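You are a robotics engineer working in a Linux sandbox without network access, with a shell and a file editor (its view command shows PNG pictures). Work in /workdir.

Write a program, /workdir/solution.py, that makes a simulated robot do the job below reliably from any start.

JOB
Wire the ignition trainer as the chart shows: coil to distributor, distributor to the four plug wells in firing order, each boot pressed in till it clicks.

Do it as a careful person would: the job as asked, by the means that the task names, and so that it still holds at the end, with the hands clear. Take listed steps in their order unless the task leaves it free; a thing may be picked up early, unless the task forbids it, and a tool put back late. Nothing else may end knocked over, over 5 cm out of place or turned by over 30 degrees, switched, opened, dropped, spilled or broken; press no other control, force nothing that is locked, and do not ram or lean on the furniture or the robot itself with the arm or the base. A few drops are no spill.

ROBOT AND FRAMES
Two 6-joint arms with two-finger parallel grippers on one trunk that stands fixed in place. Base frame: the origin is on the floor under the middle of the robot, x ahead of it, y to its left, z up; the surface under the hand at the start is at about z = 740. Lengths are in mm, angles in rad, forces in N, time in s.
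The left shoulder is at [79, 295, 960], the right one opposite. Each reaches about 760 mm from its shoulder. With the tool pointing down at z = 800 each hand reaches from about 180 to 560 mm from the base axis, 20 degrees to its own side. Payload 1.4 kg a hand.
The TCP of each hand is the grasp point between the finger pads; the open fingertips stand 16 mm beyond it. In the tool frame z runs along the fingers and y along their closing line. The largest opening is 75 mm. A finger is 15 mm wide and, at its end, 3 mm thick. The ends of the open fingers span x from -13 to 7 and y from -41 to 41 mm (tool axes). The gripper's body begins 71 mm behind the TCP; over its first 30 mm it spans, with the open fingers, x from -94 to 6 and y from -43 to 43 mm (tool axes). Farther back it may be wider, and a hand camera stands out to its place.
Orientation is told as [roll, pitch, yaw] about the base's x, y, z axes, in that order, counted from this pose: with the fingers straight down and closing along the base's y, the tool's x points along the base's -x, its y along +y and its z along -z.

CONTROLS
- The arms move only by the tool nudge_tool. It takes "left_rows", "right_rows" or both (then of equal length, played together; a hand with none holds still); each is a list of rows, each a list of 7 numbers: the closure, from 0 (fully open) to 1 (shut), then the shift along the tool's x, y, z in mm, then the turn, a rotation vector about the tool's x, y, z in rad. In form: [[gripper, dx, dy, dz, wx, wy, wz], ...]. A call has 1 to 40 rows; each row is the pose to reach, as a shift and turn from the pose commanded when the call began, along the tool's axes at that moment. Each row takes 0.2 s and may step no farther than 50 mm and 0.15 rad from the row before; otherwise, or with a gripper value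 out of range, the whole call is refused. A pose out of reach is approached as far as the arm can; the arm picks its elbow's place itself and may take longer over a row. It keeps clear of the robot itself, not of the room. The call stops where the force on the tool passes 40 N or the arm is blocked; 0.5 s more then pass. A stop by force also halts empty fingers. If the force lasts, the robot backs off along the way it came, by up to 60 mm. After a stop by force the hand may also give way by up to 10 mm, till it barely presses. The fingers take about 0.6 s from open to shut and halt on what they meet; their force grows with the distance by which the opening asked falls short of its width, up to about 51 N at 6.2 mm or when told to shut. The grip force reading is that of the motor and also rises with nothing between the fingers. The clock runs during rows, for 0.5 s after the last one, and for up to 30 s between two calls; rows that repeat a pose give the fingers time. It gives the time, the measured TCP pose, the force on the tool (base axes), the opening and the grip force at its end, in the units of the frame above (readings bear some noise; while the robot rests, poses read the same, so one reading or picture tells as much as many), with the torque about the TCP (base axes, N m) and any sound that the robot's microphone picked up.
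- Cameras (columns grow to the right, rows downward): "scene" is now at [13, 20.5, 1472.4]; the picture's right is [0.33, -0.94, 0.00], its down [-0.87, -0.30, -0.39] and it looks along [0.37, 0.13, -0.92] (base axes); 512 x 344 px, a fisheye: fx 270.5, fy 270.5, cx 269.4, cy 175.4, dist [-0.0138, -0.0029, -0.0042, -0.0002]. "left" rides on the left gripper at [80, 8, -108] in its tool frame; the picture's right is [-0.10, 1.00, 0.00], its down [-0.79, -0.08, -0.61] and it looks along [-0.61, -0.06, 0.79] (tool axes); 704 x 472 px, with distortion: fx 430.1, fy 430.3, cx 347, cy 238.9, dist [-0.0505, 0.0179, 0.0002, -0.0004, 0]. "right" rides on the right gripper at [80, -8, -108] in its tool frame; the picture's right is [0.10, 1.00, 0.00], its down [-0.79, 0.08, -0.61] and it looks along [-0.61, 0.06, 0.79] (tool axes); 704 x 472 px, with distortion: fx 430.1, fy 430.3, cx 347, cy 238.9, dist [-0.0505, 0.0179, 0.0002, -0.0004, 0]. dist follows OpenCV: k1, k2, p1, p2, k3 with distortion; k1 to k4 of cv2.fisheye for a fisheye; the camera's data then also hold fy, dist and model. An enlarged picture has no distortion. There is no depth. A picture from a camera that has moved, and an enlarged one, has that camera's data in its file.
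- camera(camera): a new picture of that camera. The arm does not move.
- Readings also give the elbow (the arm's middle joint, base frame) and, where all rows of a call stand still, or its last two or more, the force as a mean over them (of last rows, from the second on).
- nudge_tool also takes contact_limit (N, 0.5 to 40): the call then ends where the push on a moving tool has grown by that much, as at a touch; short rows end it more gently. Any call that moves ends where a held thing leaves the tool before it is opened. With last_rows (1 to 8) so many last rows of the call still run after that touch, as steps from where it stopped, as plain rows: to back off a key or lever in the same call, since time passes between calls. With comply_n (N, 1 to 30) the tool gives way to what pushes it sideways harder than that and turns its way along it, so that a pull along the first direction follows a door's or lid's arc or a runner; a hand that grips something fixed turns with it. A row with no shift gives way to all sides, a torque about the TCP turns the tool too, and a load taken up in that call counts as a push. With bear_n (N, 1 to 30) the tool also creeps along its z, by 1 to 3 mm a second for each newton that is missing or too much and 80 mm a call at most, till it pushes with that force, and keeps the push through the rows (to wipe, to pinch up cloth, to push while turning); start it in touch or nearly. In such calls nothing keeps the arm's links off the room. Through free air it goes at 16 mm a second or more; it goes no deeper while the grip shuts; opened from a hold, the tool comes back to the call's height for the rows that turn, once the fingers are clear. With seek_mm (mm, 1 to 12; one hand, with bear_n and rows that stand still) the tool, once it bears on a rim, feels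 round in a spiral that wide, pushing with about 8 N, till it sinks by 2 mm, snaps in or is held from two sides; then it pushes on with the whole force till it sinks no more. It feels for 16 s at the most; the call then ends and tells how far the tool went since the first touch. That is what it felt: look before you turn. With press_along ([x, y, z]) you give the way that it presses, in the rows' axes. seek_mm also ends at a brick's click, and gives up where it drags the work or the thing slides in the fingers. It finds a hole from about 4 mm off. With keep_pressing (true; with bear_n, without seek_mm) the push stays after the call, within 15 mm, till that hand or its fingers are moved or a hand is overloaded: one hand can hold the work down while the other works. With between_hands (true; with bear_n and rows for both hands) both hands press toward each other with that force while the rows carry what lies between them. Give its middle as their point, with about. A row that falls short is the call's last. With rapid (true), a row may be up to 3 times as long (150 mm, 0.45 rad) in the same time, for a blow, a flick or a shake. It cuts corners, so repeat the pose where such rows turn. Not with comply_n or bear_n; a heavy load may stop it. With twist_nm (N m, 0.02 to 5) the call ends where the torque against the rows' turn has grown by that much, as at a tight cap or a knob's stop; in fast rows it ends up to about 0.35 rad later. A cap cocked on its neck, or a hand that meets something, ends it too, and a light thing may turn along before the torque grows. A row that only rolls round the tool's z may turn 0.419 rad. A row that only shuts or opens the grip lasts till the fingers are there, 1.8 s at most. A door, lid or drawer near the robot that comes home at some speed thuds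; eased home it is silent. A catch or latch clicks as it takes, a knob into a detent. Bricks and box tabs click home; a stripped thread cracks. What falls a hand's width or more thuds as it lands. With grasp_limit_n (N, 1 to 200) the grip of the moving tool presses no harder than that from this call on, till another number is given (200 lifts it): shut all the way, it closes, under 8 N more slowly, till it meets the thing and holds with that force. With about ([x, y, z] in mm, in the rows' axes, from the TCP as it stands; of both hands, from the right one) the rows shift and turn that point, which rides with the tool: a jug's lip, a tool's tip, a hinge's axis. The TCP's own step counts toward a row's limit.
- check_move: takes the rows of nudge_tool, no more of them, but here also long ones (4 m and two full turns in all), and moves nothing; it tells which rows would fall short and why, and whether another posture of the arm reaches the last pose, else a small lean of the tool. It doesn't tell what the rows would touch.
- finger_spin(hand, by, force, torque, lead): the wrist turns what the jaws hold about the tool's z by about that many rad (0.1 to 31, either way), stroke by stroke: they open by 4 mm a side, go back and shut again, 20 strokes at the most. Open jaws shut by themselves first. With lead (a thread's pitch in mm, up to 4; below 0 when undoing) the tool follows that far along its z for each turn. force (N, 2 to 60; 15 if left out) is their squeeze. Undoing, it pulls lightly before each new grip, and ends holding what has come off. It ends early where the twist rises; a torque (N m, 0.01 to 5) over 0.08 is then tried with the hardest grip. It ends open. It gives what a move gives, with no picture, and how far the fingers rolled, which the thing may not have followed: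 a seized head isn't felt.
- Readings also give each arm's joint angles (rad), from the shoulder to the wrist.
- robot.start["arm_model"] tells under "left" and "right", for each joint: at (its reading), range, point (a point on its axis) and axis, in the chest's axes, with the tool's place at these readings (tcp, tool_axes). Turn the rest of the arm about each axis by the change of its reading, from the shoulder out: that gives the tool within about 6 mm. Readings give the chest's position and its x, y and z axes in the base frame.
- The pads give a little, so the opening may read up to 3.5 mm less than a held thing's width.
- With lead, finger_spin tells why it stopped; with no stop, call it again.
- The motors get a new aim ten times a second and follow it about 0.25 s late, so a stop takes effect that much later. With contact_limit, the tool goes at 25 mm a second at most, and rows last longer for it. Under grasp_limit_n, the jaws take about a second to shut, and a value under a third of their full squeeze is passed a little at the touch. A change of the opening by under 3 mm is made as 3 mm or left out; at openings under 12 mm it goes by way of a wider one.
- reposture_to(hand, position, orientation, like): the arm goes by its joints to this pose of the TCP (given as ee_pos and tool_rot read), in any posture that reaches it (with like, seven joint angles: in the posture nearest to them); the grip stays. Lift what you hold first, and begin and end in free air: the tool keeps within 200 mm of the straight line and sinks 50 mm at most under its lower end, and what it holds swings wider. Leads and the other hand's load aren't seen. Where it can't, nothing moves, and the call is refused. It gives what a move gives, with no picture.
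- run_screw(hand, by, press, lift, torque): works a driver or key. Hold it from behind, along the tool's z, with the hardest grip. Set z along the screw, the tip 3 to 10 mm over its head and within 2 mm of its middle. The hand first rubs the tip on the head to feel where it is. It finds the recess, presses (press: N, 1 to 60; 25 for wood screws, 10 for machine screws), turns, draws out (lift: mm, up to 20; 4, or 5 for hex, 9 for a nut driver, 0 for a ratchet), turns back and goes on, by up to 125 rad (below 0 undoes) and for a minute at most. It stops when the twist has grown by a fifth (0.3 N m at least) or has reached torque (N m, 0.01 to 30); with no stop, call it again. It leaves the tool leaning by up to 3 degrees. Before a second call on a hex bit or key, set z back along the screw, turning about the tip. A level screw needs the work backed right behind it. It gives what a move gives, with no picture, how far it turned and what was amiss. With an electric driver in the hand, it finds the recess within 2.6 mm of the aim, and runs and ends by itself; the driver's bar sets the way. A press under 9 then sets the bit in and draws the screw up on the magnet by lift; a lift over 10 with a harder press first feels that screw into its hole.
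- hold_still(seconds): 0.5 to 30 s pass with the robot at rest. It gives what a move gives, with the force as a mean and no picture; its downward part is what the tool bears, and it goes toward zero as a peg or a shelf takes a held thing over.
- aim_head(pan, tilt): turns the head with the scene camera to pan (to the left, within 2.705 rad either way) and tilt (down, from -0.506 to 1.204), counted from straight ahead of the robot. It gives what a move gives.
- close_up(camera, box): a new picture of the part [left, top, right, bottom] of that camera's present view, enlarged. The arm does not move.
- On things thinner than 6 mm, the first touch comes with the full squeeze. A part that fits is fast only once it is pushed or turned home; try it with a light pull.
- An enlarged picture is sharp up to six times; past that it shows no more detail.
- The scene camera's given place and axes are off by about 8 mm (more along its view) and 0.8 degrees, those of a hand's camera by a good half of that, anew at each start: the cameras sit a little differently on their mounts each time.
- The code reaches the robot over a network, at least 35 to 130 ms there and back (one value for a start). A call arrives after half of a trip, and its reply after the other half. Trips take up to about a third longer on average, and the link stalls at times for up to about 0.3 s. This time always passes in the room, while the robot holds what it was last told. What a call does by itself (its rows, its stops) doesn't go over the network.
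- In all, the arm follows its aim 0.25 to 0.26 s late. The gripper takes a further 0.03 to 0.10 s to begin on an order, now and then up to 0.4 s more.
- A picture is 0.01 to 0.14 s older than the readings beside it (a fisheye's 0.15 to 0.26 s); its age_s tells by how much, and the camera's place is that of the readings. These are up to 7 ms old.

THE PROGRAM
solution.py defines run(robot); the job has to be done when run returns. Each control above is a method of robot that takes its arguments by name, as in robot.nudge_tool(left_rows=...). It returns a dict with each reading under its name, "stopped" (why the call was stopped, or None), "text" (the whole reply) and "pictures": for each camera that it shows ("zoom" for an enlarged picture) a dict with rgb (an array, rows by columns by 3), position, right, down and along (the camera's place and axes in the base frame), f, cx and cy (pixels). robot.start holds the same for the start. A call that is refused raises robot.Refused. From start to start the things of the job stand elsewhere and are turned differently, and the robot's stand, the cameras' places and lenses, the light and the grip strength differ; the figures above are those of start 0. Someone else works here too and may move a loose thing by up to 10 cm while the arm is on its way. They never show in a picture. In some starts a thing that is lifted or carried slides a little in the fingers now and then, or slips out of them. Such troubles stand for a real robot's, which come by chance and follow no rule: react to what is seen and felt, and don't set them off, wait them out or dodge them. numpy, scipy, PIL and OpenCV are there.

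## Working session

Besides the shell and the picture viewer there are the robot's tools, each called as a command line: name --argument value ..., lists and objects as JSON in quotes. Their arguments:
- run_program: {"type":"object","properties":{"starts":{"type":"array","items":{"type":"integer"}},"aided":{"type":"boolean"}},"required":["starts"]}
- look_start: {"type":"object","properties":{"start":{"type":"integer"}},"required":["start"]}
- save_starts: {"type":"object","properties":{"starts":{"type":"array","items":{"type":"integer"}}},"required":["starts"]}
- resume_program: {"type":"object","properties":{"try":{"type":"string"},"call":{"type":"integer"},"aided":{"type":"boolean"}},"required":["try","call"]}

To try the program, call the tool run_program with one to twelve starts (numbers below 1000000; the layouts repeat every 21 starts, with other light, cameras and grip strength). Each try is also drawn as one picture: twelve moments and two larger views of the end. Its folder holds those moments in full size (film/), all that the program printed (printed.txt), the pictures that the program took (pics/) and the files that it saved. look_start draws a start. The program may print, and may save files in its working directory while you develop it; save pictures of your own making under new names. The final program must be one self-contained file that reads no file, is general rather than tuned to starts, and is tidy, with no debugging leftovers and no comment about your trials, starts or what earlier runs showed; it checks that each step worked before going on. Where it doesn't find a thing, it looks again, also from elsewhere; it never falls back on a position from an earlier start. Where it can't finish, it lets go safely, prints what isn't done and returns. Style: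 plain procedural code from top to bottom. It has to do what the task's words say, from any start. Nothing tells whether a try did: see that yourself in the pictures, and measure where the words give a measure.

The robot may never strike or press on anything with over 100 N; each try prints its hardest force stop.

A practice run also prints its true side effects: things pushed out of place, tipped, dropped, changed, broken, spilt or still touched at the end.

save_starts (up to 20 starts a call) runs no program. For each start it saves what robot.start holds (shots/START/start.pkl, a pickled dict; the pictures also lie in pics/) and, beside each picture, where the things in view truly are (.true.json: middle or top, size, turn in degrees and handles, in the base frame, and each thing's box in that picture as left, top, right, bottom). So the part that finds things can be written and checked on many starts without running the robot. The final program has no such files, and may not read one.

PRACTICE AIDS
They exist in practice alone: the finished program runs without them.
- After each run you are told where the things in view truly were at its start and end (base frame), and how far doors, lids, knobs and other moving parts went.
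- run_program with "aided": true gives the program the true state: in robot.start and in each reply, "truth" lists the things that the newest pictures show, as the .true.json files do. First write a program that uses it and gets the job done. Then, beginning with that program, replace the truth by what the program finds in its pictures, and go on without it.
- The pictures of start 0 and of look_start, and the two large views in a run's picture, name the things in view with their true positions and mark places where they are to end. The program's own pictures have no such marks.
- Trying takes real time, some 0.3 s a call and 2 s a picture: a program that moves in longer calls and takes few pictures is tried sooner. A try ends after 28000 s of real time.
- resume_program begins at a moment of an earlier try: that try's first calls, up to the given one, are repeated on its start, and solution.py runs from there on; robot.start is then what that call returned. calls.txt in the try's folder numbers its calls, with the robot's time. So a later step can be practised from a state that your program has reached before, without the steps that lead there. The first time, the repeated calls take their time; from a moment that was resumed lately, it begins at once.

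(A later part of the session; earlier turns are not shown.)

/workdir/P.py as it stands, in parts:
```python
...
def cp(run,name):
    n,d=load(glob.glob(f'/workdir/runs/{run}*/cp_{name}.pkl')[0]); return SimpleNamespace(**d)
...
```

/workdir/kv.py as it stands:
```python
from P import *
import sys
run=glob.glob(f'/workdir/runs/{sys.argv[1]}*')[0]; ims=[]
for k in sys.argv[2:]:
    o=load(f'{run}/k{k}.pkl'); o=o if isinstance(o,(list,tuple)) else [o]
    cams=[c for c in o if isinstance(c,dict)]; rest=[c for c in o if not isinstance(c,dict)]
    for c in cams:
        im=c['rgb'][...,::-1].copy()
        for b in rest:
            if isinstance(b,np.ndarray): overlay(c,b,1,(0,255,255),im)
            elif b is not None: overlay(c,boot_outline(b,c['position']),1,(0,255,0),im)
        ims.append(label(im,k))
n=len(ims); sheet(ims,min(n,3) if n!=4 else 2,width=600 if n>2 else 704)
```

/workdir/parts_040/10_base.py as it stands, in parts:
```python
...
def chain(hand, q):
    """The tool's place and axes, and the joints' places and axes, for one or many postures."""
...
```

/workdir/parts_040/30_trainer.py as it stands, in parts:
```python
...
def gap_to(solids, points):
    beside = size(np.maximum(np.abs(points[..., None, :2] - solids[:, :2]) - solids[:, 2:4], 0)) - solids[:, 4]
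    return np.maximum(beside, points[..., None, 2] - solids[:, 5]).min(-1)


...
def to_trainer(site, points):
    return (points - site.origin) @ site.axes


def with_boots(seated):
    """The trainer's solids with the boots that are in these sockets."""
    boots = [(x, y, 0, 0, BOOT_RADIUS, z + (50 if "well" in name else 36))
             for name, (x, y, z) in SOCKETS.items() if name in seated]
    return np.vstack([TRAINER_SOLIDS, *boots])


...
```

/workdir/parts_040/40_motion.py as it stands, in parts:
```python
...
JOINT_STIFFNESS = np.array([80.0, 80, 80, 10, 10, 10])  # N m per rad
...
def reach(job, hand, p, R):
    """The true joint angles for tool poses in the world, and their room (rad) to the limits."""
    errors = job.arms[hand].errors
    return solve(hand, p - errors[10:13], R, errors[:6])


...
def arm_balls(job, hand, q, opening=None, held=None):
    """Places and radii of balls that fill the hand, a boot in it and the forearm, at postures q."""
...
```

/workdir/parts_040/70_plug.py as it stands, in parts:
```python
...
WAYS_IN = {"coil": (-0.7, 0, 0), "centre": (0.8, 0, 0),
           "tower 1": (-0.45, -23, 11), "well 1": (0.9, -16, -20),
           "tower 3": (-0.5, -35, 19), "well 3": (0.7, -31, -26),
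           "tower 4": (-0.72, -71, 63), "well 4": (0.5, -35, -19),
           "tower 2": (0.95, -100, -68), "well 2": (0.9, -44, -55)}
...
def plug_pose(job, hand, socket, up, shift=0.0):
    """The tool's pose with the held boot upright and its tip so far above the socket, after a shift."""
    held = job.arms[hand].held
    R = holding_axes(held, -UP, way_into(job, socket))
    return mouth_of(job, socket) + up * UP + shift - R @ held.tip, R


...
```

```bash
cd /workdir && awk '/765 CHECKPOINT frontwell2/{f=1} f' runs/040_start1/log.txt | grep -v "trainer\| aim\|hanging\|spot\|option\| low " | cut -c1-210 | head -70; for d in runs/039* runs/040*; do echo $d; grep -B2 -A40 "CHECKPOINT frontwell2" $d/log.txt | grep "held right\|grip right\|F20\|F27" | head -5 | cut -c1-150; done
```

```text
 765 CHECKPOINT frontwell2 
 770 held right 0.92 [36.77  0.32 25.62] 62.44 0.01 0.0 16.8 [k219]
 770   well 2 above [ 4.15 -1.02 19.63] tilt [-0.3 -0.2] wind [ 5 -6  9 -1 12 -6] droop [ 9 -9  8  1 14 -7] 1343 
 773 held right 0.92 [36.75  0.38 25.63] 62.44 0.01 0.0 16.8 [k221]
 773   well 2 hover [ 2.9  -0.15  9.69] tilt [ 0.3 -0.2] wind [ 8 -8  7  6 12 -6] droop [ 9 -9  8  4 13 -7] 1345 
 781 held right 0.92 [36.73  0.4  25.57] 62.15 0.0 0.0 16.8 
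 783   well 2 down [ 0.97  0.12 -1.05] tilt [-0.4 -0.1] wind [ 6 -2 12 13 14 -7] droop [ 9 -8  9  6 13 -7] 1358 
 784   well 2 F20 [  4.32  -0.03 -14.59] tilt [ 0.8 -0.7] wind [ 3 -3 15 11  7 -3] droop [ 9 -8  9  6 13 -7] 1364 
 785   well 2 F27 [  4.26  -0.11 -15.  ] tilt [ 0.7 -0.6] wind [ 4 -4 16  9  8 -3] droop [ 9 -8  9  6 13 -7] 1371 
 786 pulled 4 [  3.38   1.56 -11.73] 
 787 pulled 10 [ 5.28  6.4  21.12] 
 790 held right 0.93 [36.72  0.41 25.68] 62.68 0.0 0.0 16.8 [k225]
 790   well 2 hover [1.12 1.52 6.89] tilt [-0.7  0.1] wind [  6 -12  11   3  12  -6] droop [  8 -10  10   5  13  -7] 1378 
 795 held right 0.92 [36.71  0.44 25.65] 62.43 0.0 0.0 16.8 
 797 held right 0.92 [36.71  0.44 25.6 ] 62.25 0.0 0.0 16.8 
 799   well 2 down [ 0.64  0.13 -1.09] tilt [-1.1 -0. ] wind [ 4  0 11 11 13 -7] droop [  8 -10  10   5  14  -7] 1388 
 800   well 2 F20 [  4.05  -1.64 -15.51] tilt [ 1.1 -0.5] wind [ 9 -9 11 24 16 -5] droop [  8 -10  10   5  14  -7] 1394 
 801   well 2 F27 [  4.73  -0.21 -15.41] tilt [ 0.7 -0.3] wind [ 6 -9 21  6 18 -3] droop [  8 -10  10   5  14  -7] 1401 
 802 pulled 4 [ 4.11  3.44 18.72] 
 805 held right 0.93 [36.7   0.48 25.75] 63.13 0.01 0.0 16.8 [k230]
 805   well 2 hover [1.16 1.97 7.09] tilt [-1.1  0.1] wind [  5 -12  10   4  14  -5] droop [  8 -10  10   5  14  -6] 1404 
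 809 held right 0.92 [36.66  0.49 25.72] 62.61 0.0 -0.0 16.8 
 811   well 2 down [ 2.54  0.7  -1.11] tilt [-0.1 -0. ] wind [ 6 -2 13  7 13 -6] droop [  7 -10  11   3  13  -6] 1412 
 812   well 2 F20 [ 6.47  1.2  -3.76] tilt [ 2.1 -0.2] wind [  6  18  11  13  26 -11] droop [  7 -10  11   3  13  -6] 1418 
 813   ! nudge_tool stopped in row 22 (right hand): the arm was blocked; the commanded pose is now the measured one ['stopped in row 22 (right hand): the arm was blocked; the commanded pose is now the measured 
 814   well 2 F27 [  7.61   0.6  -14.81] tilt [ 2.1 -1.2] wind [0 1 2 0 3 0] droop [  7 -10  11   3  13  -6] 1423 
 815 pulled 4 [ 1.35  2.9  16.91] 
 818 held right 0.94 [36.69  0.51 25.76] 63.18 0.01 0.0 16.8 [k234]
 818   well 2 hover [-7.57  1.29  5.13] tilt [-1.4 -0.3] wind [-1 -6 -3 -1 -1  1] droop [ 3 -8  1  1  3 -3] 1427 
 823 held right 0.92 [36.64  0.5  25.73] 62.54 0.0 -0.0 16.8 
 827 held right 0.92 [36.65  0.49 25.66] 62.28 0.0 0.0 16.8 
 829   well 2 down [ 1.46  0.3  -1.15] tilt [-0.4 -0.1] wind [ 1  3  1  0 -4  1] droop [ 3 -6  1 -3 -2 -1] 1440 
 830   well 2 F20 [  4.23  -0.34 -14.53] tilt [ 1.3 -0.6] wind [-1 -1 -3 22 -8 -2] droop [ 3 -6  1 -3 -2 -1] 1446 
 831   well 2 F27 [  4.12  -0.62 -15.46] tilt [ 1.1 -0.5] wind [ 0 -4  1 17 -4  0] droop [ 3 -6  1 -3 -2 -1] 1453 
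 832 pulled 4 [ 3.98  3.9  18.73] 
 835 held right 0.92 [37.33  0.44 24.28] 66.35 0.0 0.01 16.8 [k239]
 835   well 2 hover [-2.43  2.27  8.35] tilt [-4.2 -0.1] wind [ 1 -2 -8  0 -3  2] droop [ 2 -4 -4 -2 -2  0] 1456 
 839 held right 0.92 [37.35  0.44 24.25] 66.4 0.0 0.0 16.8 
 842   well 2 down [-1.3  -0.21 -0.45] tilt [-0.6 -0.1] wind [ 2  4 -3  4 -2  2] droop [ 1 -4 -5 -4 -4  1] 1466 
 844   well 2 down [-1.34 -0.14 -0.46] tilt [-0.7 -0.1] wind [ 2 -5 -2  0 -4  2] droop [ 1 -4 -5 -4 -4  1] 1467 
 846   well 2 down [-1.72  0.16  0.32] tilt [-0.7  0.1] wind [ 2 -2 -1 -2 -1  1] droop [ 1 -4 -5 -4 -4  1] 1469 
 848   well 2 down [ 1.53  0.12 -0.65] tilt [-0.4 -0.1] wind [-1  3 -2  2 -5  0] droop [ 1 -4 -5 -4 -4  1] 1470 
 849   ! nudge_tool None ['heard: snap'] 
 849   well 2 F20 [  3.7   -1.64 -20.08] tilt [ 0.3 -0.7] wind [ -3 -13   6   4 -16   6] droop [ 1 -4 -5 -4 -4  1] 1476 
 850 [k246]
 853 back True [0.53 1.89 3.4 ] [-1.0, -0.1, -2.1] 
 854 back True [1.43 0.13 1.74] [-2.1, -0.9, -0.2] 
 855 back True [0.6  2.09 2.75] [-0.3, -1.4, -1.7] 
 855 STEP lead 2 ['left'] 1484.8 
 863 final [342.07 155.02 880.1 ] [ 0.09  0.01 -1.  ] 
 866 at grip [-0.38  0.86 -2.58] [ 0. -0.  0.] 
 867 opening 11.3 58.4 
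 868 [k250]
 871 STEP lead 2 ['right'] 1513.7 
 874 held right 0.69 [36.19 -0.07 17.  ] 65.96 -0.01 0.36 10.1 [k251]
 874 grip right 0.85 9.63 
 874 CHECKPOINT fronttower2 
 881 held right 0.94 [35.99  0.17 17.5 ] 66.19 0.0 0.0 16.4 [k252]
 881   tower 2 above [-4.75 -1.43  9.43] tilt [-1.8  0.9] wind [  2  -8 -20 -77  -3  -1] droop [  1  -6 -17 -74  -3  -2] 1527 
 884 held right 0.94 [35.96  0.2  17.63] 66.18 0.0 0.0 16.4 [k254]
 884   tower 2 hover [ 2.1  -2.04  7.69] tilt [-0.1 -0.1] wind [  2  -8 -17 -71  -5  -2] droop [  1  -6 -17 -72  -3  -2] 1530 
 892 held right 0.97 [35.94  0.25 17.7 ] 66.2 0.0 0.0 16.4 
 897 held right 0.97 [35.96  0.25 17.64] 66.21 0.0 0.0 16.4 
 899 held right 0.97 [35.97  0.25 17.61] 66.21 0.0 0.0 16.4 
 899   tower 2 down [ 1.26 -0.37  4.11] tilt [-1.1  0.6] wind [  4   7  -6 -13  -9  -7] droop [  1   4 -17 -17 -10  -5] 1549 
 901 held right 0.98 [35.97  0.25 17.62] 66.22 0.0 0.0 16.4 
 901   tower 2 down [ 1.26 -0.73  2.88] tilt [-1.1  0.5] wind [  5   9  -7 -12  -8  -5] droop [  1   6 -17 -15 -10  -5] 1551 
 903   tower 2 down [ 1.7  -0.23  1.82] tilt [-1.1  0.5] wind [  5   9  -5 -11 -10  -5] droop [  1   7 -16 -13 -10  -5] 1553 
 905   tower 2 down [ 1.02 -0.37  1.13] tilt [-1.1  0.6] wind [ 5  6 -8 -1 -8 -5] droop [  1   7 -16  -4 -10  -5] 1554 
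 907   tower 2 down [ 1.62 -0.53  0.32] tilt [-1.   0.5] wind [ 5 12 -7  3 -9 -5] droop [  1   7 -16  -4 -10  -5] 1556 
runs/039_start0
 487 held right 0.74 [32.68  0.26 28.63] 59.97 0.0 0.35 10.5 [k137]
 487 grip right 9.74 -1.25 
 491 held right 0.95 [32.73  0.32 28.44] 59.78 0.0 0.02 16.3 [k138]
 494 held right 0.94 [32.79  0.33 28.28] 59.64 0.0 0.0 16.7 [k140]
 496 held right 0.92 [32.83  0.35 28.18] 59.72 0.0 0.0 16.7 
runs/039_start1
 656 held right 0.68 [37.4   0.38 32.29] 61.39 0.01 0.37 10.5 [k202]
 656 grip right 11.89 3.61 
 660 held right 0.9 [37.89  0.   30.52] 60.56 -0.0 0.03 16.0 [k203]
 663 held right 0.92 [37.89  0.07 30.46] 60.43 -0.0 0.01 16.8 [k205]
 668 held right 0.91 [37.86  0.16 30.58] 60.58 -0.0 0.01 16.8 
runs/039_start3
 471 held right 0.74 [35.95  0.05 30.22] 60.92 -0.0 0.38 10.4 [k133]
 471 grip right 10.23 2.13 
 476 held right 0.91 [36.07  0.   29.82] 60.78 0.0 0.01 16.8 [k134]
 479 held right 0.9 [36.02  0.07 29.88] 60.67 -0.0 0.01 16.8 [k136]
 486 held right 0.97 [36.03  0.11 29.82] 60.53 -0.0 0.01 16.8 
runs/039_start8
runs/040_start1
 475 held right 0.76 [42.12  0.1  27.72] 66.52 -0.0 0.35 10.1 [k135]
 475 grip right 9.43 6.92 
 480 held right 0.95 [42.13  0.2  27.58] 65.99 0.0 0.0 16.8 [k136]
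 483 held right 0.95 [42.11  0.26 27.54] 65.91 0.0 0.0 16.8 [k138]
 491 held right 0.96 [42.1   0.31 27.55] 66.09 0.0 0.0 16.8 
runs/040_start5
 506 held right 0.72 [32.85  0.29 32.89] 60.92 -0.0 0.34 10.7 [k145]
 506 grip right 14.63 -1.42 
 510 held right 0.93 [34.65  0.14 29.07] 61.12 0.0 0.02 16.4 [k146]
 513 held right 0.93 [34.59  0.16 29.06] 60.9 0.0 0.01 16.6 [k148]
 516 held right 0.92 [34.52  0.08 29.13] 60.87 -0.0 0.0 16.6 
runs/040_start6
 461 held right 0.74 [33.93  0.14 29.02] 61.57 -0.0 0.35 10.4 [k128]
 461 grip right 10.65 -0.41 
 466 held right 0.94 [34.02  0.23 28.73] 61.26 0.0 0.0 16.4 [k129]
 469 held right 0.94 [34.01  0.24 28.67] 61.07 0.0 0.0 16.4 [k131]
 474 held right 0.91 [33.99  0.24 28.69] 61.09 0.0 0.0 16.4 
runs/040_start8
 480 held right 0.82 [31.2   0.19 32.62] 61.76 -0.0 0.33 10.2 [k127]
 480 grip right 15.86 -3.58 
 485 held right 0.97 [33.39 -0.01 28.06] 61.92 -0.0 0.01 16.6 [k128]
 488 held right 0.9 [33.38 -0.01 27.99] 61.67 -0.0 0.01 16.6 [k130]
 491 held right 0.97 [33.35  0.01 28.04] 61.82 -0.0 0.01 16.6 
```

```bash
cd /workdir && cat P.py | head -60; python kv.py 040_start1 142 246 185 217
```

```text
"""dev: load all parts into one namespace"""
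import glob,pickle
for _f in sorted(glob.glob('/workdir/parts/[0-9]*.py')): exec(compile(open(_f).read(),_f,'exec'))
np.set_printoptions(precision=2,suppress=True,linewidth=160)
def surveys():
    out={}
    for f in glob.glob('/workdir/runs/*_start*/survey.pkl'): out[int(f.split('start')[1].split('/')[0])]=f
    return dict(sorted(out.items()))
def load(f): return pickle.load(open(f,'rb'))
def overlay(c,E,scale=1,colour=(0,255,0),im=None):
    if im is None: im=cv2.resize(c['rgb'][...,::-1],None,fx=scale,fy=scale,interpolation=cv2.INTER_CUBIC).copy()
    uv,n,ok=drawn(c,E)
    for p in uv[ok]: cv2.circle(im,tuple(np.round(((p+.5)*scale-.5)*16).astype(int)),16,colour,-1,cv2.LINE_AA,4)
    return im
def sheet(ims,cols,name='m',width=None):
    if width: ims=[cv2.resize(i,(width,int(i.shape[0]*width/i.shape[1])),interpolation=cv2.INTER_AREA) for i in ims]
    H=max(i.shape[0] for i in ims); W=max(i.shape[1] for i in ims); rows=-(-len(ims)//cols)
    out=np.zeros((rows*H,cols*W,3),np.uint8)
    for k,i in enumerate(ims): out[k//cols*H:k//cols*H+i.shape[0],k%cols*W:k%cols*W+i.shape[1]]=i
    cv2.imwrite(f'/workdir/v/{name}.png',out)
def label(im,t): cv2.putText(im,str(t),(5,20),0,0.6,(0,255,255),2); return im
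def cp(run,name):
    n,d=load(glob.glob(f'/workdir/runs/{run}*/cp_{name}.pkl')[0]); return SimpleNamespace(**d)
def log(*a,keep=None): print(*a)
```

View /workdir/v/m.png

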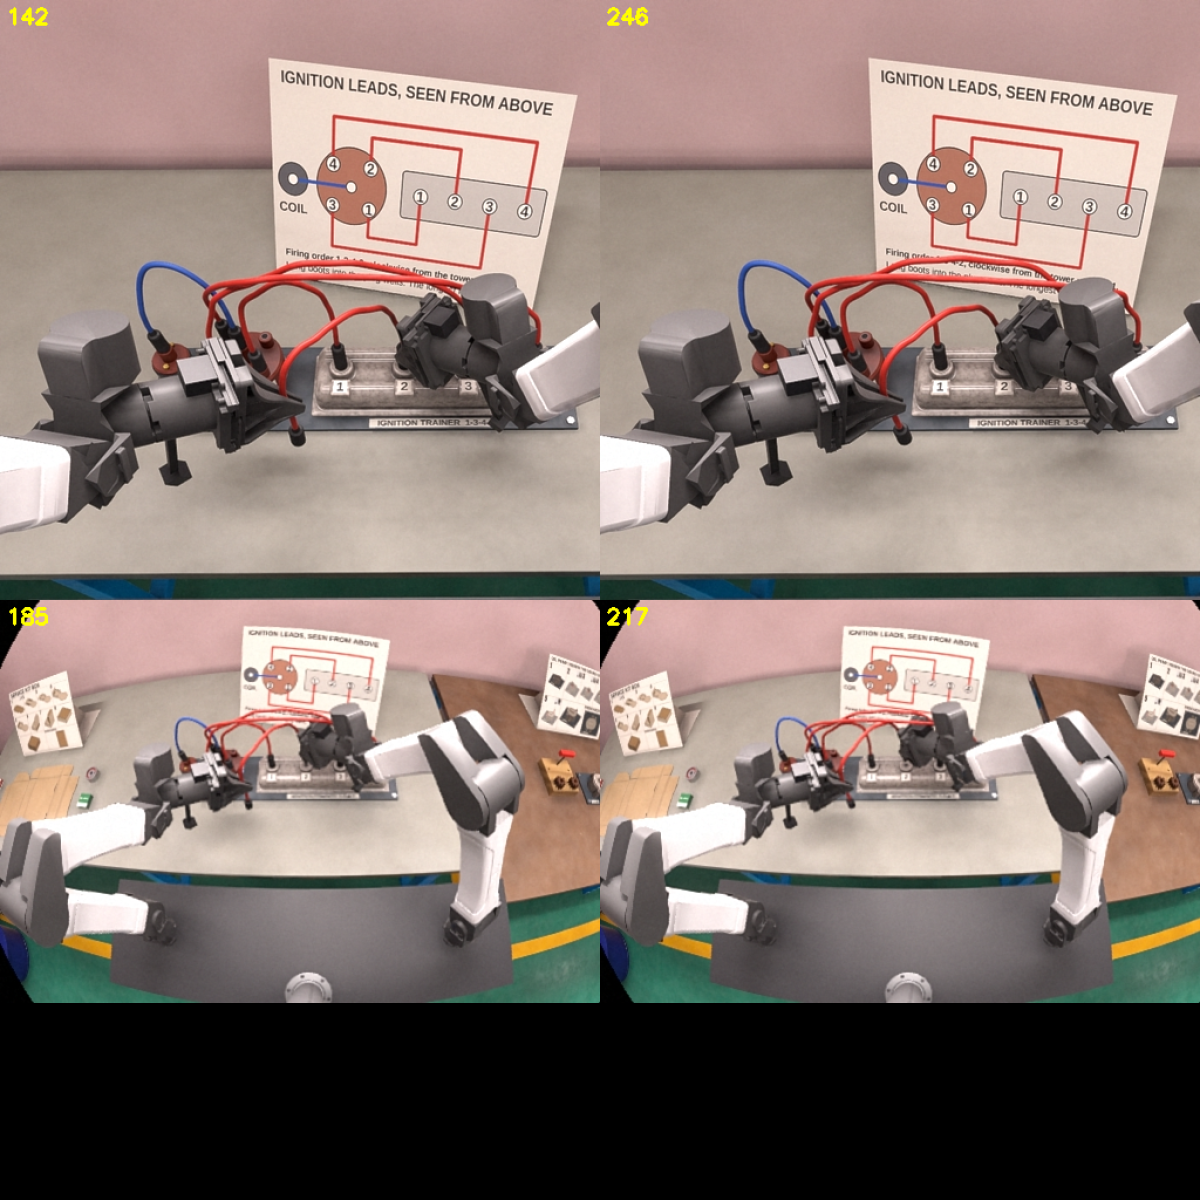

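```bash
cd /workdir && cat > s40.py <<'E'
from P import *
for run in ('040_start1','040_start6','040_start8','039_start3'):
    job=cp(run,'frontwell2'); arm=job.arms['right']
    for k in 'least_opening socket'.split(): pass
    print(run,job.site.origin,job.site.yaw,arm.held.tip,np.degrees(np.arccos(arm.held.axis[2])))
    for az in (0.5,0.7,0.9,1.05):
        WAYS_IN['well 2']=(az,0,0)
        p,R=plug_pose(job,'right','well 2',-20); q,room=reach(job,'right',p,R)
        pts,rad=arm_balls(job,'right',q,16.8)
        sol=with_boots({'well 3','well 4','well 1'})[-3:]
        g=gap_to(sol,to_trainer(job.site,pts))-rad
        P_,R_,points,axes=chain('right',q); sl=np.cross(axes,P_+R_@arm.held.tip-points)
        print(az,q,round(room,2),'gap',g.min().round(1),g.argmin(),'wind27',(-27*sl[:,2]/1000/JOINT_STIFFNESS))
E
python s40.py
```

```text
040_start1 [486.95 241.33   0.  ] 0.004266174949775335 [37.01  0.3  25.02] 61.97177726557001
0.5 [ 0.66  0.66  2.04 -0.63  1.7   0.06] 0.92 gap 32.6 28 wind27 [-0.    0.17  0.12  0.53 -0.03  0.  ]
0.7 [ 0.59  0.66  2.04 -0.64  1.47 -0.06] 0.92 gap 17.1 28 wind27 [-0.    0.17  0.12  0.53  0.02  0.  ]
0.9 [ 0.53  0.68  2.   -0.59  1.24 -0.19] 0.97 gap 5.6 28 wind27 [-0.    0.17  0.12  0.5   0.06  0.  ]
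1.05 [ 0.49  0.69  1.95 -0.51  1.08 -0.3 ] 1.04 gap 5.6 28 wind27 [-0.    0.17  0.12  0.47  0.1   0.  ]
040_start6 [501.57 151.63   0.  ] -0.013975077539997292 [33.93  0.14 29.02] 61.56788523830266
0.5 [ 0.52  0.58  2.18 -0.69  1.6   0.02] 0.88 gap 33.2 26 wind27 [-0.    0.17  0.12  0.54 -0.   -0.  ]
0.7 [ 0.45  0.59  2.16 -0.67  1.36 -0.11] 0.9 gap 18.8 28 wind27 [-0.    0.17  0.12  0.53  0.04 -0.  ]
0.9 [ 0.38  0.61  2.11 -0.59  1.13 -0.26] 0.96 gap 5.1 28 wind27 [-0.    0.16  0.11  0.49  0.09 -0.  ]
1.05 [ 0.34  0.63  2.04 -0.48  0.97 -0.38] 0.91 gap 5.1 28 wind27 [-0.    0.16  0.11  0.44  0.13 -0.  ]
040_start8 [542.9  115.08   0.  ] 0.0022728080584274524 [31.2   0.19 32.62] 61.757734675433
0.5 [ 0.37  0.59  2.16 -0.68  1.46 -0.06] 0.84 gap 32.3 26 wind27 [-0.    0.17  0.12  0.55  0.02 -0.  ]
0.7 [ 0.3   0.6   2.12 -0.62  1.22 -0.19] 0.89 gap 21.1 28 wind27 [-0.    0.17  0.12  0.52  0.07 -0.  ]
0.9 [ 0.24  0.63  2.03 -0.5   1.   -0.35] 1.0 gap 4.1 28 wind27 [-0.    0.17  0.11  0.46  0.13 -0.  ]
1.05 [ 0.2   0.67  1.94 -0.35  0.85 -0.49] 0.85 gap 4.1 28 wind27 [-0.    0.17  0.11  0.4   0.18 -0.  ]
039_start3 [502.22 166.58   0.  ] -0.008310904021370634 [35.95  0.05 30.22] 60.918720284179344
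0.5 [ 0.54  0.56  2.22 -0.7   1.61  0.02] 0.86 gap 34.4 28 wind27 [-0.    0.16  0.12  0.53 -0.01 -0.  ]
0.7 [ 0.47  0.56  2.2  -0.68  1.38 -0.11] 0.87 gap 18.4 28 wind27 [-0.    0.16  0.11  0.52  0.04 -0.  ]
0.9 [ 0.4   0.58  2.15 -0.6   1.15 -0.25] 0.92 gap 8.4 28 wind27 [-0.    0.16  0.11  0.49  0.09 -0.  ]
1.05 [ 0.36  0.6   2.09 -0.49  0.99 -0.38] 0.93 gap 8.4 28 wind27 [-0.    0.16  0.11  0.44  0.13 -0.  ]
```

```bash
cd /workdir && for d in runs/039* runs/040*; do echo $d; grep -B3 -A1 "heard: snap" $d/log.txt | grep " down \| F2" | cut -c6-125 | sed 's/droop.*//' | awk '/down/{d=$0} /F2/{sub(/wind.*/,"",d); print d " ->" substr($0,9)}' ; done; for d in runs/039* runs/040*; do echo $d $(grep -c " F20 " $d/log.txt) $(grep -c " F27 " $d/log.txt) $(grep -c "heard: snap" $d/log.txt); done
```

```text
runs/039_start0
  centre down [-1.11 -0.09 -2.5 ] tilt [-1.1 -0.2]  -> F20 [ -0.77   0.62 -12.85] tilt [-0.1 -0.1] wind [ -4   9  -9 -11   1   2] 
  coil down [ 1.   -0.09 -1.99] tilt [-1.5 -0.8]  ->20 [  0.25   1.01 -13.32] tilt [-0.2  0.2] wind [  2  -5  -4   6 -15   0] 
  well 1 down [-0.13 -0.21 -4.49] tilt [-1.2 -0. ]  -> F20 [  0.16   0.43 -19.97] tilt [-0.1 -0.2] wind [-3  2  0 -7 -7  4] 
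  tower 1 down [ 0.85 -0.07 -2.37] tilt [-0.7  0.1]  ->1 F20 [  0.52  -0.9  -12.67] tilt [ 0.  -0.2] wind [-3  0 -3 -2 -7 -3] 
  well 3 down [-0.87 -0.03 -3.47] tilt [-0.5  0.2]  -> F20 [ -0.34   1.08 -19.71] tilt [-0.3  0. ] wind [ -4   6  -3 -19  -5   2] 
  tower 3 down [-1.32 -0.   -3.12] tilt [-1.9 -0.3]  ->3 F20 [ -1.15  -0.18 -13.04] tilt [-0.2 -0. ] wind [ -2   4 -10 -16  -3   0] 
  well 4 down [ 1.5   0.08 -3.32] tilt [-1.1  0.3]  -> F20 [  2.21  -0.43 -20.43] tilt [-0.1 -0.3] wind [ -5  -9   4 -15  -4   4] 
  tower 4 down [-0.16 -0.05 -1.85] tilt [-1.3 -0.9]  ->4 F20 [ -0.27   0.62 -13.  ] tilt [-0.4 -0.2] wind [ 3  3  0 -6 -9 -1] 
  well 2 down [ 1.67  0.01 -3.41] tilt [-0.7  0.2]  -> F20 [  2.32  -0.91 -20.47] tilt [ 0.1 -0.4] wind [ -3  -4   4  -3 -11   4] 
  tower 2 down [ 0.5   0.24 -0.83] tilt [-0.8  0.3]  ->2 F20 [ -0.42   0.27 -12.68] tilt [-0.4 -0.1] wind [  0   6  -4 -16  -3  -1] 
runs/039_start1
  centre down [ 0.45  0.77 -1.02] tilt [-0.6 -0.2]  -> F20 [  0.43   0.03 -11.23] tilt [ 0.1 -0.1] wind [-1  8 -2 -7 -2  1] 
  coil down [ 1.28 -0.12 -2.48] tilt [-1.2 -0.6]  ->20 [  0.36   0.88 -13.12] tilt [-0.2  0.4] wind [ -2   1  -1   0 -17   1] 
  well 1 down [ 1.85  0.28 -2.11] tilt [-1.1 -0.2]  -> F20 [  3.95   1.57 -20.36] tilt [ 0.9 -0.4] wind [-1  2 -1  4 -2 -1] 
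  tower 1 down [ 0.57  0.01 -2.59] tilt [-1.  -0.2]  ->1 F20 [  0.28  -0.6  -13.1 ] tilt [-0.  0.] wind [ -1  -4  -7  -8 -16   2] 
  well 3 down [ 0.54  2.02 -1.28] tilt [-5.   0.1]  -> F20 [  3.08   1.11 -20.98] tilt [ 0.3 -0.3] wind [ -8 -12   4   5  -1   4] 
  tower 3 down [ 0.78 -0.55 -0.68] tilt [-0.1 -0.5]  ->3 F20 [ 2.66  0.28 -9.41] tilt [0.7 0.3] wind [ 0  4 -6  5 -9  6] 
  tower 3 down [ 0.78 -0.55 -0.68] tilt [-0.1 -0.5]  ->3 F27 [  2.62   1.25 -13.06] tilt [0.  0.5] wind [ -3  -7   0  -1 -20   9] 
  well 4 down [ 0.8  -0.52 -2.12] tilt [-1.3  0.5]  -> F20 [  6.71   0.93 -11.05] tilt [ 2. -0.] wind [ 0  9 -4 18 17  1] 
  well 4 down [ 0.8  -0.52 -2.12] tilt [-1.3  0.5]  -> F27 [  6.29  -0.1  -21.86] tilt [ 0.8 -0.2] wind [ -5 -25   9  21   1   3] 
  tower 4 down [-0.02  1.49 -1.08] tilt [-0.8 -0. ]  ->4 F20 [ -0.02  -0.85 -12.04] tilt [-0.5 -0.6] wind [  4   0 -14 -43 -21  -6] 
runs/039_start3
  centre down [-0.58 -0.02 -2.06] tilt [-1.1 -0.1]  -> F20 [ -0.29  -0.22 -12.93] tilt [-0.   0.1] wind [-1  8 -6 -5  3  1] 
  coil down [ 1.89 -0.07 -2.23] tilt [-0.8 -0.5]  ->20 [  0.37   1.43 -13.39] tilt [-0.2  0.2] wind [  0  -7   4  -1 -17   2] 
  well 1 down [ 0.99  0.93 -1.12] tilt [-1.   0.1]  -> F20 [ -0.44  -1.05 -19.88] tilt [-0.  -0.3] wind [ 1  3 -1  2 -2  6] 
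  tower 1 down [ 0.61  0.02 -2.06] tilt [-0.8 -0.3]  ->1 F20 [  0.36   0.25 -12.8 ] tilt [-0.4 -0.2] wind [  2   0  10 -25  -2   2] 
  well 3 down [ 0.77  0.73 -1.69] tilt [-0.3  0.2]  -> F20 [  0.74  -0.38 -18.36] tilt [ 0.1 -0.1] wind [ -1   2   0 -15   3   2] 
  tower 3 down [-1.03 -0.07 -2.52] tilt [-1.6 -0.6]  ->3 F20 [ -0.63  -0.87 -12.74] tilt [-0.2 -0. ] wind [ -2  -4  -1 -15  -5   0] 
  well 4 down [ 1.69  0.52 -1.51] tilt [-1.1  0.4]  -> F20 [  2.75  -1.17 -15.84] tilt [ 0.8 -0.6] wind [-8 -3  7 -1 -7 -6] 
  well 4 down [ 1.69  0.52 -1.51] tilt [-1.1  0.4]  -> F27 [  2.42  -1.32 -19.8 ] tilt [ 0.2 -0.2] wind [ -5 -15  18 -14   0  -3] 
  tower 4 down [-0.24 -0.04 -2.77] tilt [-0.9 -0.5]  ->4 F20 [ -0.14   0.1  -12.74] tilt [0.2 0.3] wind [ 2  4 -4 -3 -5  6] 
  well 2 down [ 1.4  -0.35 -2.45] tilt [-0.5  0.2]  -> F20 [  1.8   -1.22 -20.08] tilt [ 0.2 -0.5] wind [ -1 -14  15  -1  -4  -3] 
  tower 2 down [ 1.76 -0.19 -1.16] tilt [-0.7  0.3]  ->2 F20 [  0.4    0.11 -12.29] tilt [0.4 0.1] wind [ 6 -2 11 -4  5 -9] 
runs/039_start8
  centre down [-0.51  0.02 -1.92] tilt [-0.8 -0.1]  -> F20 [ -0.03   0.09 -12.79] tilt [ 0.5 -0.2] wind [ -3   2 -10  13   1   2] 
  coil down [ 0.21  0.18 -1.28] tilt [-1.2 -0.6]  ->20 [  1.04   1.76 -12.71] tilt [-0.   0.2] wind [  0  -7   5  -2 -14   0] 
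  well 1 down [ 0.72  0.34 -3.54] tilt [-1.2 -0.1]  -> F20 [  1.48  -0.03 -20.56] tilt [-0.  -0.4] wind [-5 -2 -2  0 -4  1] 
runs/040_start1
  centre down [ 0.06 -0.03 -2.14] tilt [-0.9 -0.1]  -> F20 [  0.17   1.29 -12.31] tilt [0.1 0.1] wind [-2  5  0 -7  1 -1] 
  coil down [ 1.4  -0.16 -2.51] tilt [-0.7 -0.7]  ->20 [  0.96   0.66 -13.01] tilt [0.1 0.3] wind [  0  -2   1   7 -11   1] 
  well 1 down [ 2.08  2.83 -1.06] tilt [-2.  0.]  -> F20 [ 4.32  2.42 -2.18] tilt [1.6 0.1] wind [-3 26 -9 -5  9 -2] 
  well 1 down [ 2.08  2.83 -1.06] tilt [-2.  0.]  -> F27 [  6.31   1.61 -20.19] tilt [ 2.3 -0.9] wind [  0   3   8 -11  -2   0] 
  tower 1 down [ 0.14  0.   -2.52] tilt [-1.2 -0.3]  ->1 F20 [  0.18   0.24 -13.17] tilt [-0.3 -0. ] wind [  2  -3   0 -14 -15   3] 
  well 3 down [ 1.48  1.66 -0.81] tilt [-0.7  0.7]  -> F20 [  4.94   0.94 -15.45] tilt [ 1.2 -0.2] wind [-5 -2 -2 11  7 -1] 
  well 3 down [ 1.48  1.66 -0.81] tilt [-0.7  0.7]  -> F27 [  4.7    0.4  -19.49] tilt [ 0.6 -0.1] wind [ -3 -13   6   5  10   2] 
  tower 3 down [-0.07  0.01 -2.86] tilt [-1.4 -0.5]  ->3 F20 [ -0.54   0.68 -12.74] tilt [0.2 0.2] wind [  1   0 -10   1 -17   5] 
  well 4 down [ 1.08 -0.32 -1.72] tilt [-0.6 -0.2]  -> F20 [  3.1   -0.24 -20.13] tilt [ 0.4 -0.3] wind [ -2 -10   0   7  -3   5] 
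  tower 4 down [ 1.95  1.73 -0.62] tilt [-0.2  0. ]  ->4 F20 [  0.31  -0.04 -12.65] tilt [0.  0.1] wind [  4   2  -6 -14 -13  10] 
  well 2 down [ 2.66  1.02 -1.12] tilt [-1.2  0.2]  -> F20 [  5.04  -0.64 -19.89] tilt [ 0.8 -0.6] wind [ -5 -13   4  17  -9   4] 
  well 2 down [ 1.53  0.12 -0.65] tilt [-0.4 -0.1]  -> F20 [  3.7   -1.64 -20.08] tilt [ 0.3 -0.7] wind [ -3 -13   6   4 -16   6] 
  tower 2 down [ 0.66 -0.45 -0.61] tilt [-1.4  0.6]  ->2 F20 [  0.02  -0.03 -13.78] tilt [-0.2  0.4] wind [  5   2  -6 -15   4  -7] 
runs/040_start5
  centre down [-0.9  -0.09 -2.33] tilt [-1.   0.1]  -> F20 [ -0.74  -0.57 -13.28] tilt [-0.3  0.2] wind [  1   6  -5 -10   7   0] 
  coil down [ 1.84 -0.07 -2.37] tilt [-0.2 -0.3]  ->20 [  0.49   1.62 -13.04] tilt [-0.1  0.3] wind [  1  -1  -3   1 -18   1] 
  well 1 down [-0.27  1.07 -1.15] tilt [-2.1 -0. ]  -> F20 [  2.96  -0.82 -20.98] tilt [ 0.7 -0.1] wind [ -2 -13  -2  21   0  -3] 
  tower 1 down [ 2.64 -0.12 -1.74] tilt [-0.7 -0. ]  ->1 F20 [  2.25   0.07 -11.83] tilt [ 0.4 -0.1] wind [ 1 -2  0  0  2 -2] 
  well 3 down [ 1.17 -0.2  -3.09] tilt [-0.9  0.3]  -> F20 [  1.21  -1.13 -19.79] tilt [ 0.3 -0.3] wind [ 0 -3 -5  5 -4  4] 
  tower 3 down [ 0.57  0.04 -2.77] tilt [ 0.8 -0.1]  ->3 F20 [  0.35  -0.68 -12.66] tilt [-0.  -0.3] wind [-5  3 -1 -6 -5 -7] 
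  well 4 down [ 3.82 -0.59 -3.74] tilt [1.1 0.4]  -> F20 [  2.91  -0.47 -20.18] tilt [ 0.5 -0.2] wind [ -1 -10   2   1   7   7] 
  tower 4 down [-0.51 -0.01 -2.11] tilt [-0.7 -0.5]  ->4 F20 [ -0.5   -0.19 -12.88] tilt [-0.2  0. ] wind [  2   5  -5   1 -18  -2] 
  well 2 down [ 1.6   0.02 -2.26] tilt [-0.4  0. ]  -> F20 [  2.77  -0.86 -21.08] tilt [ 0.6 -0.2] wind [ 0 -5  0 12  3  4] 
runs/040_start6
  centre down [-0.06 -0.04 -2.09] tilt [-0.6 -0.2]  -> F20 [  0.41   0.12 -13.29] tilt [-0.   0.1] wind [-2  4 -1 -4 -3  0] 
  coil down [ 1.77 -0.19 -1.98] tilt [-0.8 -0.6]  ->20 [  1.03   1.05 -13.12] tilt [0.1 0.4] wind [ -1  -4  -3  12 -13   0] 
  well 1 down [ 0.51  0.07 -1.13] tilt [-1.4  0.1]  -> F20 [  3.48  -1.19 -19.44] tilt [ 1.  -0.3] wind [ -2 -13  -2  25   0   4] 
  tower 1 down [ 0.61 -0.05 -2.37] tilt [-1.   0.1]  ->1 F20 [  0.76  -0.29 -12.89] tilt [0.1 0. ] wind [ -3  -7  -1  -1 -12   0] 
  well 3 down [ 0.09 -0.12 -1.06] tilt [-0.8 -0.2]  -> F20 [  2.79  -0.97 -20.42] tilt [ 0.4 -0.5] wind [-4 -7  0  7 -9  5] 
  tower 3 down [-0.13 -0.04 -2.64] tilt [-0.8  0. ]  ->3 F20 [ -0.39   0.52 -12.93] tilt [-0.1  0. ] wind [ -1  -2  -3 -12   3   1] 
  well 4 down [ 1.46 -0.3  -1.14] tilt [-0.8  0.2]  -> F20 [  3.7   -0.68 -19.84] tilt [ 0.6 -0.4] wind [ -3 -12   0  12  -2   4] 
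  tower 4 down [-0.38 -0.03 -2.29] tilt [-1.  -0.5]  ->4 F20 [ -0.66   0.91 -12.77] tilt [-0.1  0.1] wind [ 3  0 -1  0 -8  2] 
  well 2 down [ 2.09  2.14 -1.9 ] tilt [-0.5 -0. ]  -> F20 [  2.64   0.28 -20.62] tilt [ 0.4 -0.7] wind [  4  -7 -10  -9 -21   3] 
  tower 2 down [ 0.35  0.08 -1.67] tilt [-1.3  0.4]  ->2 F20 [  0.74  -0.12 -12.79] tilt [-0.1  0.3] wind [ 4  6 -4  0  0 -6] 
runs/040_start8
  centre down [-0.69  0.03 -2.01] tilt [-0.5 -0. ]  -> F20 [ -0.38  -0.45 -12.95] tilt [-0.1  0. ] wind [ 0  4  2 -3  7  3] 
  coil down [ 1.87 -0.04 -2.48] tilt [-0.5 -0.3]  ->20 [  0.85   1.47 -13.  ] tilt [0.1 0.2] wind [ 3 -7  1  9 -7  3] 
  well 1 down [-0.47 -0.86 -1.19] tilt [-1.9 -0. ]  -> F20 [  3.38   0.93 -20.31] tilt [ 0.6 -0.3] wind [-6 -9 -2 14  1  3] 
  tower 1 down [ 0.22 -0.02 -2.39] tilt [-1.2 -0. ]  ->1 F20 [ -0.2    1.13 -12.95] tilt [-0.3 -0.1] wind [  4   0   1 -14  -5  -1] 
  well 3 down [ 0.32  0.59 -4.47] tilt [-1.3  0.1]  -> F20 [  0.7   -0.42 -21.2 ] tilt [-0.2 -0.7] wind [ -8  -5  -3  -6 -15   8] 
  tower 3 down [-0.8   0.03 -2.1 ] tilt [-2.1  0.5]  ->3 F20 [ -1.     0.18 -12.87] tilt [-0.5  0.1] wind [ -1  -2   1 -19  -7   3] 
  well 4 down [ 0.11  0.99 -0.95] tilt [-0.8  0.5]  -> F20 [  3.65   0.02 -15.58] tilt [ 0.8 -0.6] wind [-6  1 -4  8  1  5] 
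  well 4 down [ 0.11  0.99 -0.95] tilt [-0.8  0.5]  -> F27 [  3.52  -0.05 -19.49] tilt [ 0.3 -0.6] wind [-9 -9  0  8 -7  6] 
  tower 4 down [-0.5  -0.04 -1.74] tilt [-1.4 -0.2]  ->4 F20 [ -0.57  -0.5  -13.2 ] tilt [-0.4  0.2] wind [  1   1   3 -13 -14   3] 
  well 2 down [ 1.07  0.08 -2.53] tilt [-1.   0.4]  -> F20 [  1.77  -1.17 -20.08] tilt [ 0.1 -0.6] wind [ -5  -5  -2   7 -15   4] 
  tower 2 down [ 0.22 -1.22 -1.22] tilt [-1.3  0.3]  ->2 F20 [  0.39  -0.58 -13.22] tilt [-0.1  0.1] wind [ -4  -2 -11 -19   5  -8] 
runs/039_start0 10 0 10
runs/039_start1 20 14 8
runs/039_start3 10 1 10
runs/039_start8 3 0 3
runs/040_start1 28 19 11
runs/040_start5 9 0 9
runs/040_start6 10 0 10
runs/040_start8 10 1 10
```

```bash
cd /workdir && grep -n "k14[3-6]\]" runs/040_start1/log.txt | cut -c1-150; grep -A25 "STEP lead 2 \['left'\]" runs/040_start5/log.txt | head -30 | cut -c1-190; python kv.py 040_start1 145 146
```

```text
419: 505 spot 0.96 [-6.48 19.01  3.33] [ 0.06  0.06 -1.  ] [k143]
421: 507 spot 0.95 [-6.17 18.94  3.21] [ 0.06  0.06 -1.  ] [k144]
423: 509 spot 0.95 [-6.17 18.76  3.25] [ 0.06  0.06 -1.  ] [k145]
428: 513 [k146]
 525 STEP lead 2 ['left'] 897.5 
 529 spot 0.99 [-5.1  20.07 -1.02] [ 0.07  0.02 -1.  ] [k153]
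 529 hanging 0.0 905.3 
 531 spot 0.94 [-4.6  15.64 -0.44] [ 0.07  0.05 -1.  ] [k154]
 531 hanging 1.76 906.8 
 533 spot 0.82 [-5.97 22.55  0.99] [ 0.09 -0.01 -1.  ] [k155]
 533 hanging 2.63 908.2 
 535 spot 0.83 [-5.77 22.38  1.1 ] [ 0.08 -0.02 -1.  ] [k156]
 535 hanging 0.0 912.7 
 537 spot 0.84 [-5.58 21.63  0.98] [ 0.09 -0.02 -1.  ] [k157]
 537 hanging 0.42 914.1 
 539 spot 0.83 [-5.51 21.78  1.12] [ 0.09 -0.02 -1.  ] [k158]
 539 hanging 0.5 915.5 
 539 final [338.57  59.09 877.29] [ 0.09 -0.02 -1.  ] 
 542 at grip [-0.58 -1.02 -3.92] [ 0.01  0.   -0.  ] 
 543 opening 14.3 49.8 
 544 [k159]
 547   ! nudge_tool stopped in row 7 (left hand): the force on the tool passed its limit at 43 N (the readings are from after the stop) (hand on the other arm); the commanded pose is now the
 549 TROUBLE the left arm was stopped on its way [k160]
 549 STEP lead 2 ['right'] 935.0 
 552 held right 0.13 [32.79 -0.86 24.87] 65.78 -0.03 0.28 10.4 [k161]
 556 TROUBLE a boot has slid in the right hand [k162]
 556 STEP lead 2 [] 945.4 
 563 at grip [-19.25  30.08  11.17] [-0.07 -0.02  0.02] 
 564 opening 0.0 38.0 
 567 TROUBLE the right hand has missed a boot [k163]
```

View /workdir/v/m.png

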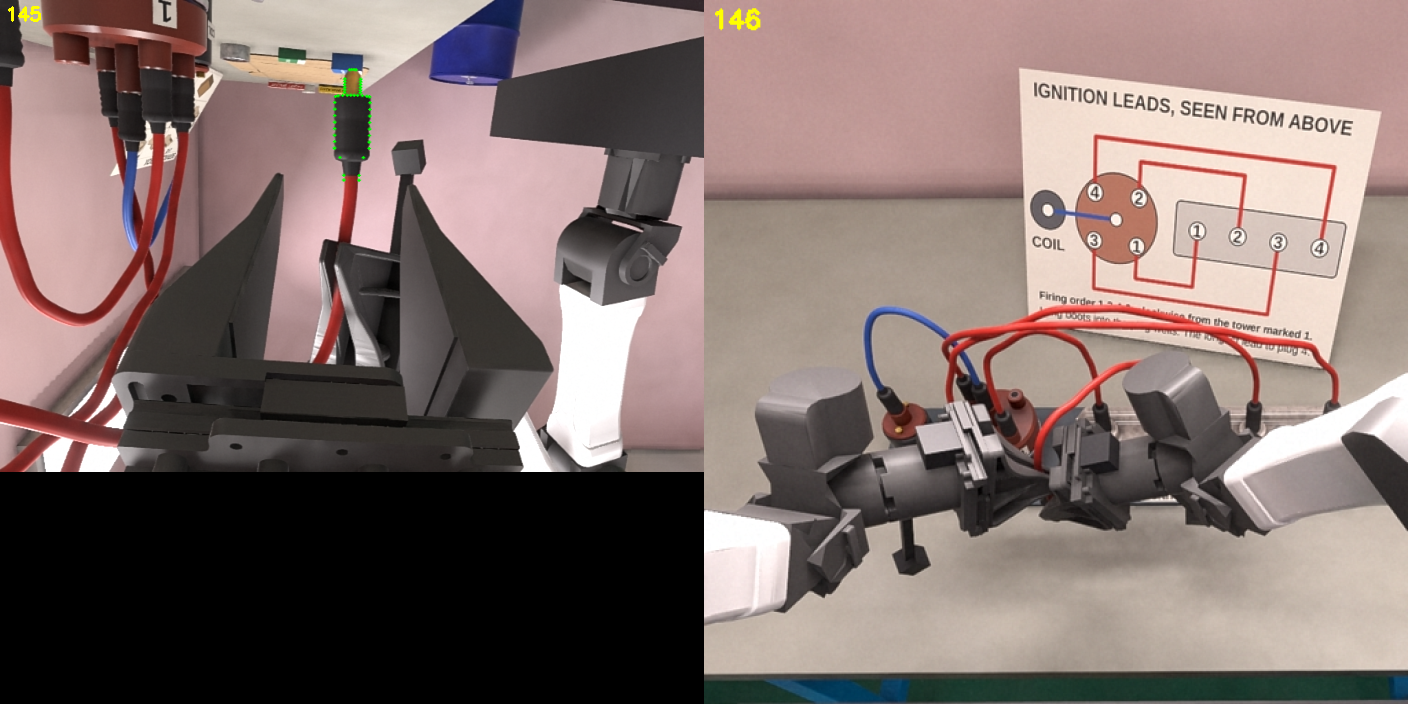

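```bash
cd /workdir && for d in runs/040*; do echo $d; grep "lying \| final \| grip [lr]\|CHECKPOINT front\|heard: pop\|opening" $d/log.txt | awk '/lying/{printf "\nT-%s ",$3} /final/{printf " AIR "} /opening/{printf "(%s) ",$3} / grip /{printf "%s[%s %s] ",substr($3,1,1),$4,$5} /CHECKPOINT/{printf "%s; ",substr($3,6)} /pop/{printf "POP "}'; echo; done | cut -c1-260; grep -c "heard: pop" runs/03[5-9]*/log.txt
```

```text
runs/040_start1

T-left (10.1) l[9.87 0.57]  AIR (10.1) r[12.7 0.22] r[12.3 0.39] centre; l[8.67 1.1] coil; 
T-left (10.1) l[9.99 2.97]  AIR (10.1) r[13.72 -1.1] r[4.78 1.83] well1; l[8.96 3.3] tower1; 
T-left (10.1) l[11.64 2.42]  AIR (10.5) r[6.45 1.0] r[5.78 1.3] well3; l[9.03 3.48] tower3; 
T-right (10.5) r[11.59 1.68]  AIR (10.5) l[6.33 2.02] r[10.45 2.1] well4; l[4.01 2.97] tower4; 
T-right (10.1) r[7.49 7.41]  AIR (5.5) r[9.43 6.92] well2;  AIR (12.1) (16.8) POP r[11.13 1.04]  AIR (5.9) r[4.83 3.24] well2; r[5.77 2.81] well2; r[5.32 2.92] well2;  AIR (11.3) r[0.85 9.63] tower2; 
runs/040_start5

T-right (10.4) 
T-left (10.4) l[9.67 1.72]  AIR (10.7) r[4.59 2.11] r[4.12 2.34] centre; l[9.78 1.71] coil; 
T-right (10.4) r[10.19 0.88]  AIR (10.4) l[11.48 0.92] r[0.07 5.29] well1; l[11.6 0.89] tower1; 
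T-right (11.4) r[8.21 -0.03]  AIR (10.4) l[5.75 2.37] r[9.17 3.84] well3; l[4.54 2.95] tower3; 
T-left (10.4) l[11.5 1.42]  AIR (10.7) r[4.99 3.72] r[4.85 3.73] well4; l[10.21 1.97] tower4; 
T-right (10.7) r[6.83 1.55]  AIR (5.2) r[14.63 -1.42] well2;  AIR (14.3) (0.0) (0.0) (0.0) 
runs/040_start6

T-left (10.3) l[10.66 -0.33]  AIR (10.3) r[10.58 0.52] r[10.39 0.6] centre; l[9.76 0.06] coil; 
T-left (10.3) 
T-left (10.1) l[18.4 4.8]  AIR (10.4) r[11.29 1.11] r[11.13 1.18] well1; l[15.99 5.57] tower1; 
T-right (10.4) r[13.56 -1.45]  AIR (10.4) l[5.47 3.46] r[10.37 -0.42] well3; l[4.22 3.99] tower3; 
T-left (10.4) l[11.27 0.15]  AIR (10.3) r[14.13 0.52] r[14.53 0.39] well4; l[11.94 -0.08] tower4; 
T-right (10.3) 
T-right (10.4) r[10.09 -0.22]  AIR (5.5) r[10.65 -0.41] well2;  AIR (10.4) r[9.86 0.01] tower2; 
runs/040_start8

T-left (10.2) l[10.69 0.43]  AIR (10.2) r[12.97 0.06] r[10.86 0.82] centre; l[9.38 0.99] coil; 
T-left (10.2) 
T-right (10.6) r[12.77 -0.32]  AIR (10.2) l[4.94 1.47] r[10.66 0.27] well1; l[3.85 1.88] tower1; 
T-left (10.2) l[11.67 -0.66]  AIR (10.2) r[9.33 0.84] r[10.18 0.5] well3; l[9.76 0.12] tower3; 
T-left (10.2) l[11.39 -0.42]  AIR (9.6) r[19.76 -1.8] l[10.73 -0.16]  AIR (10.2) r[9.96 1.44] r[11.11 1.02] well4; l[9.92 0.2] tower4; 
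T-right (10.2) 
T-right (10.6) r[12.51 -1.89]  AIR (5.8) r[15.86 -3.58] well2;  AIR (10.2) r[8.96 1.46] tower2; 
runs/035_start0/log.txt:0
runs/036_start0/log.txt:0
runs/037_start0/log.txt:0
runs/038_start0/log.txt:0
runs/039_start0/log.txt:0
runs/039_start1/log.txt:1
runs/039_start3/log.txt:0
runs/039_start8/log.txt:1
```

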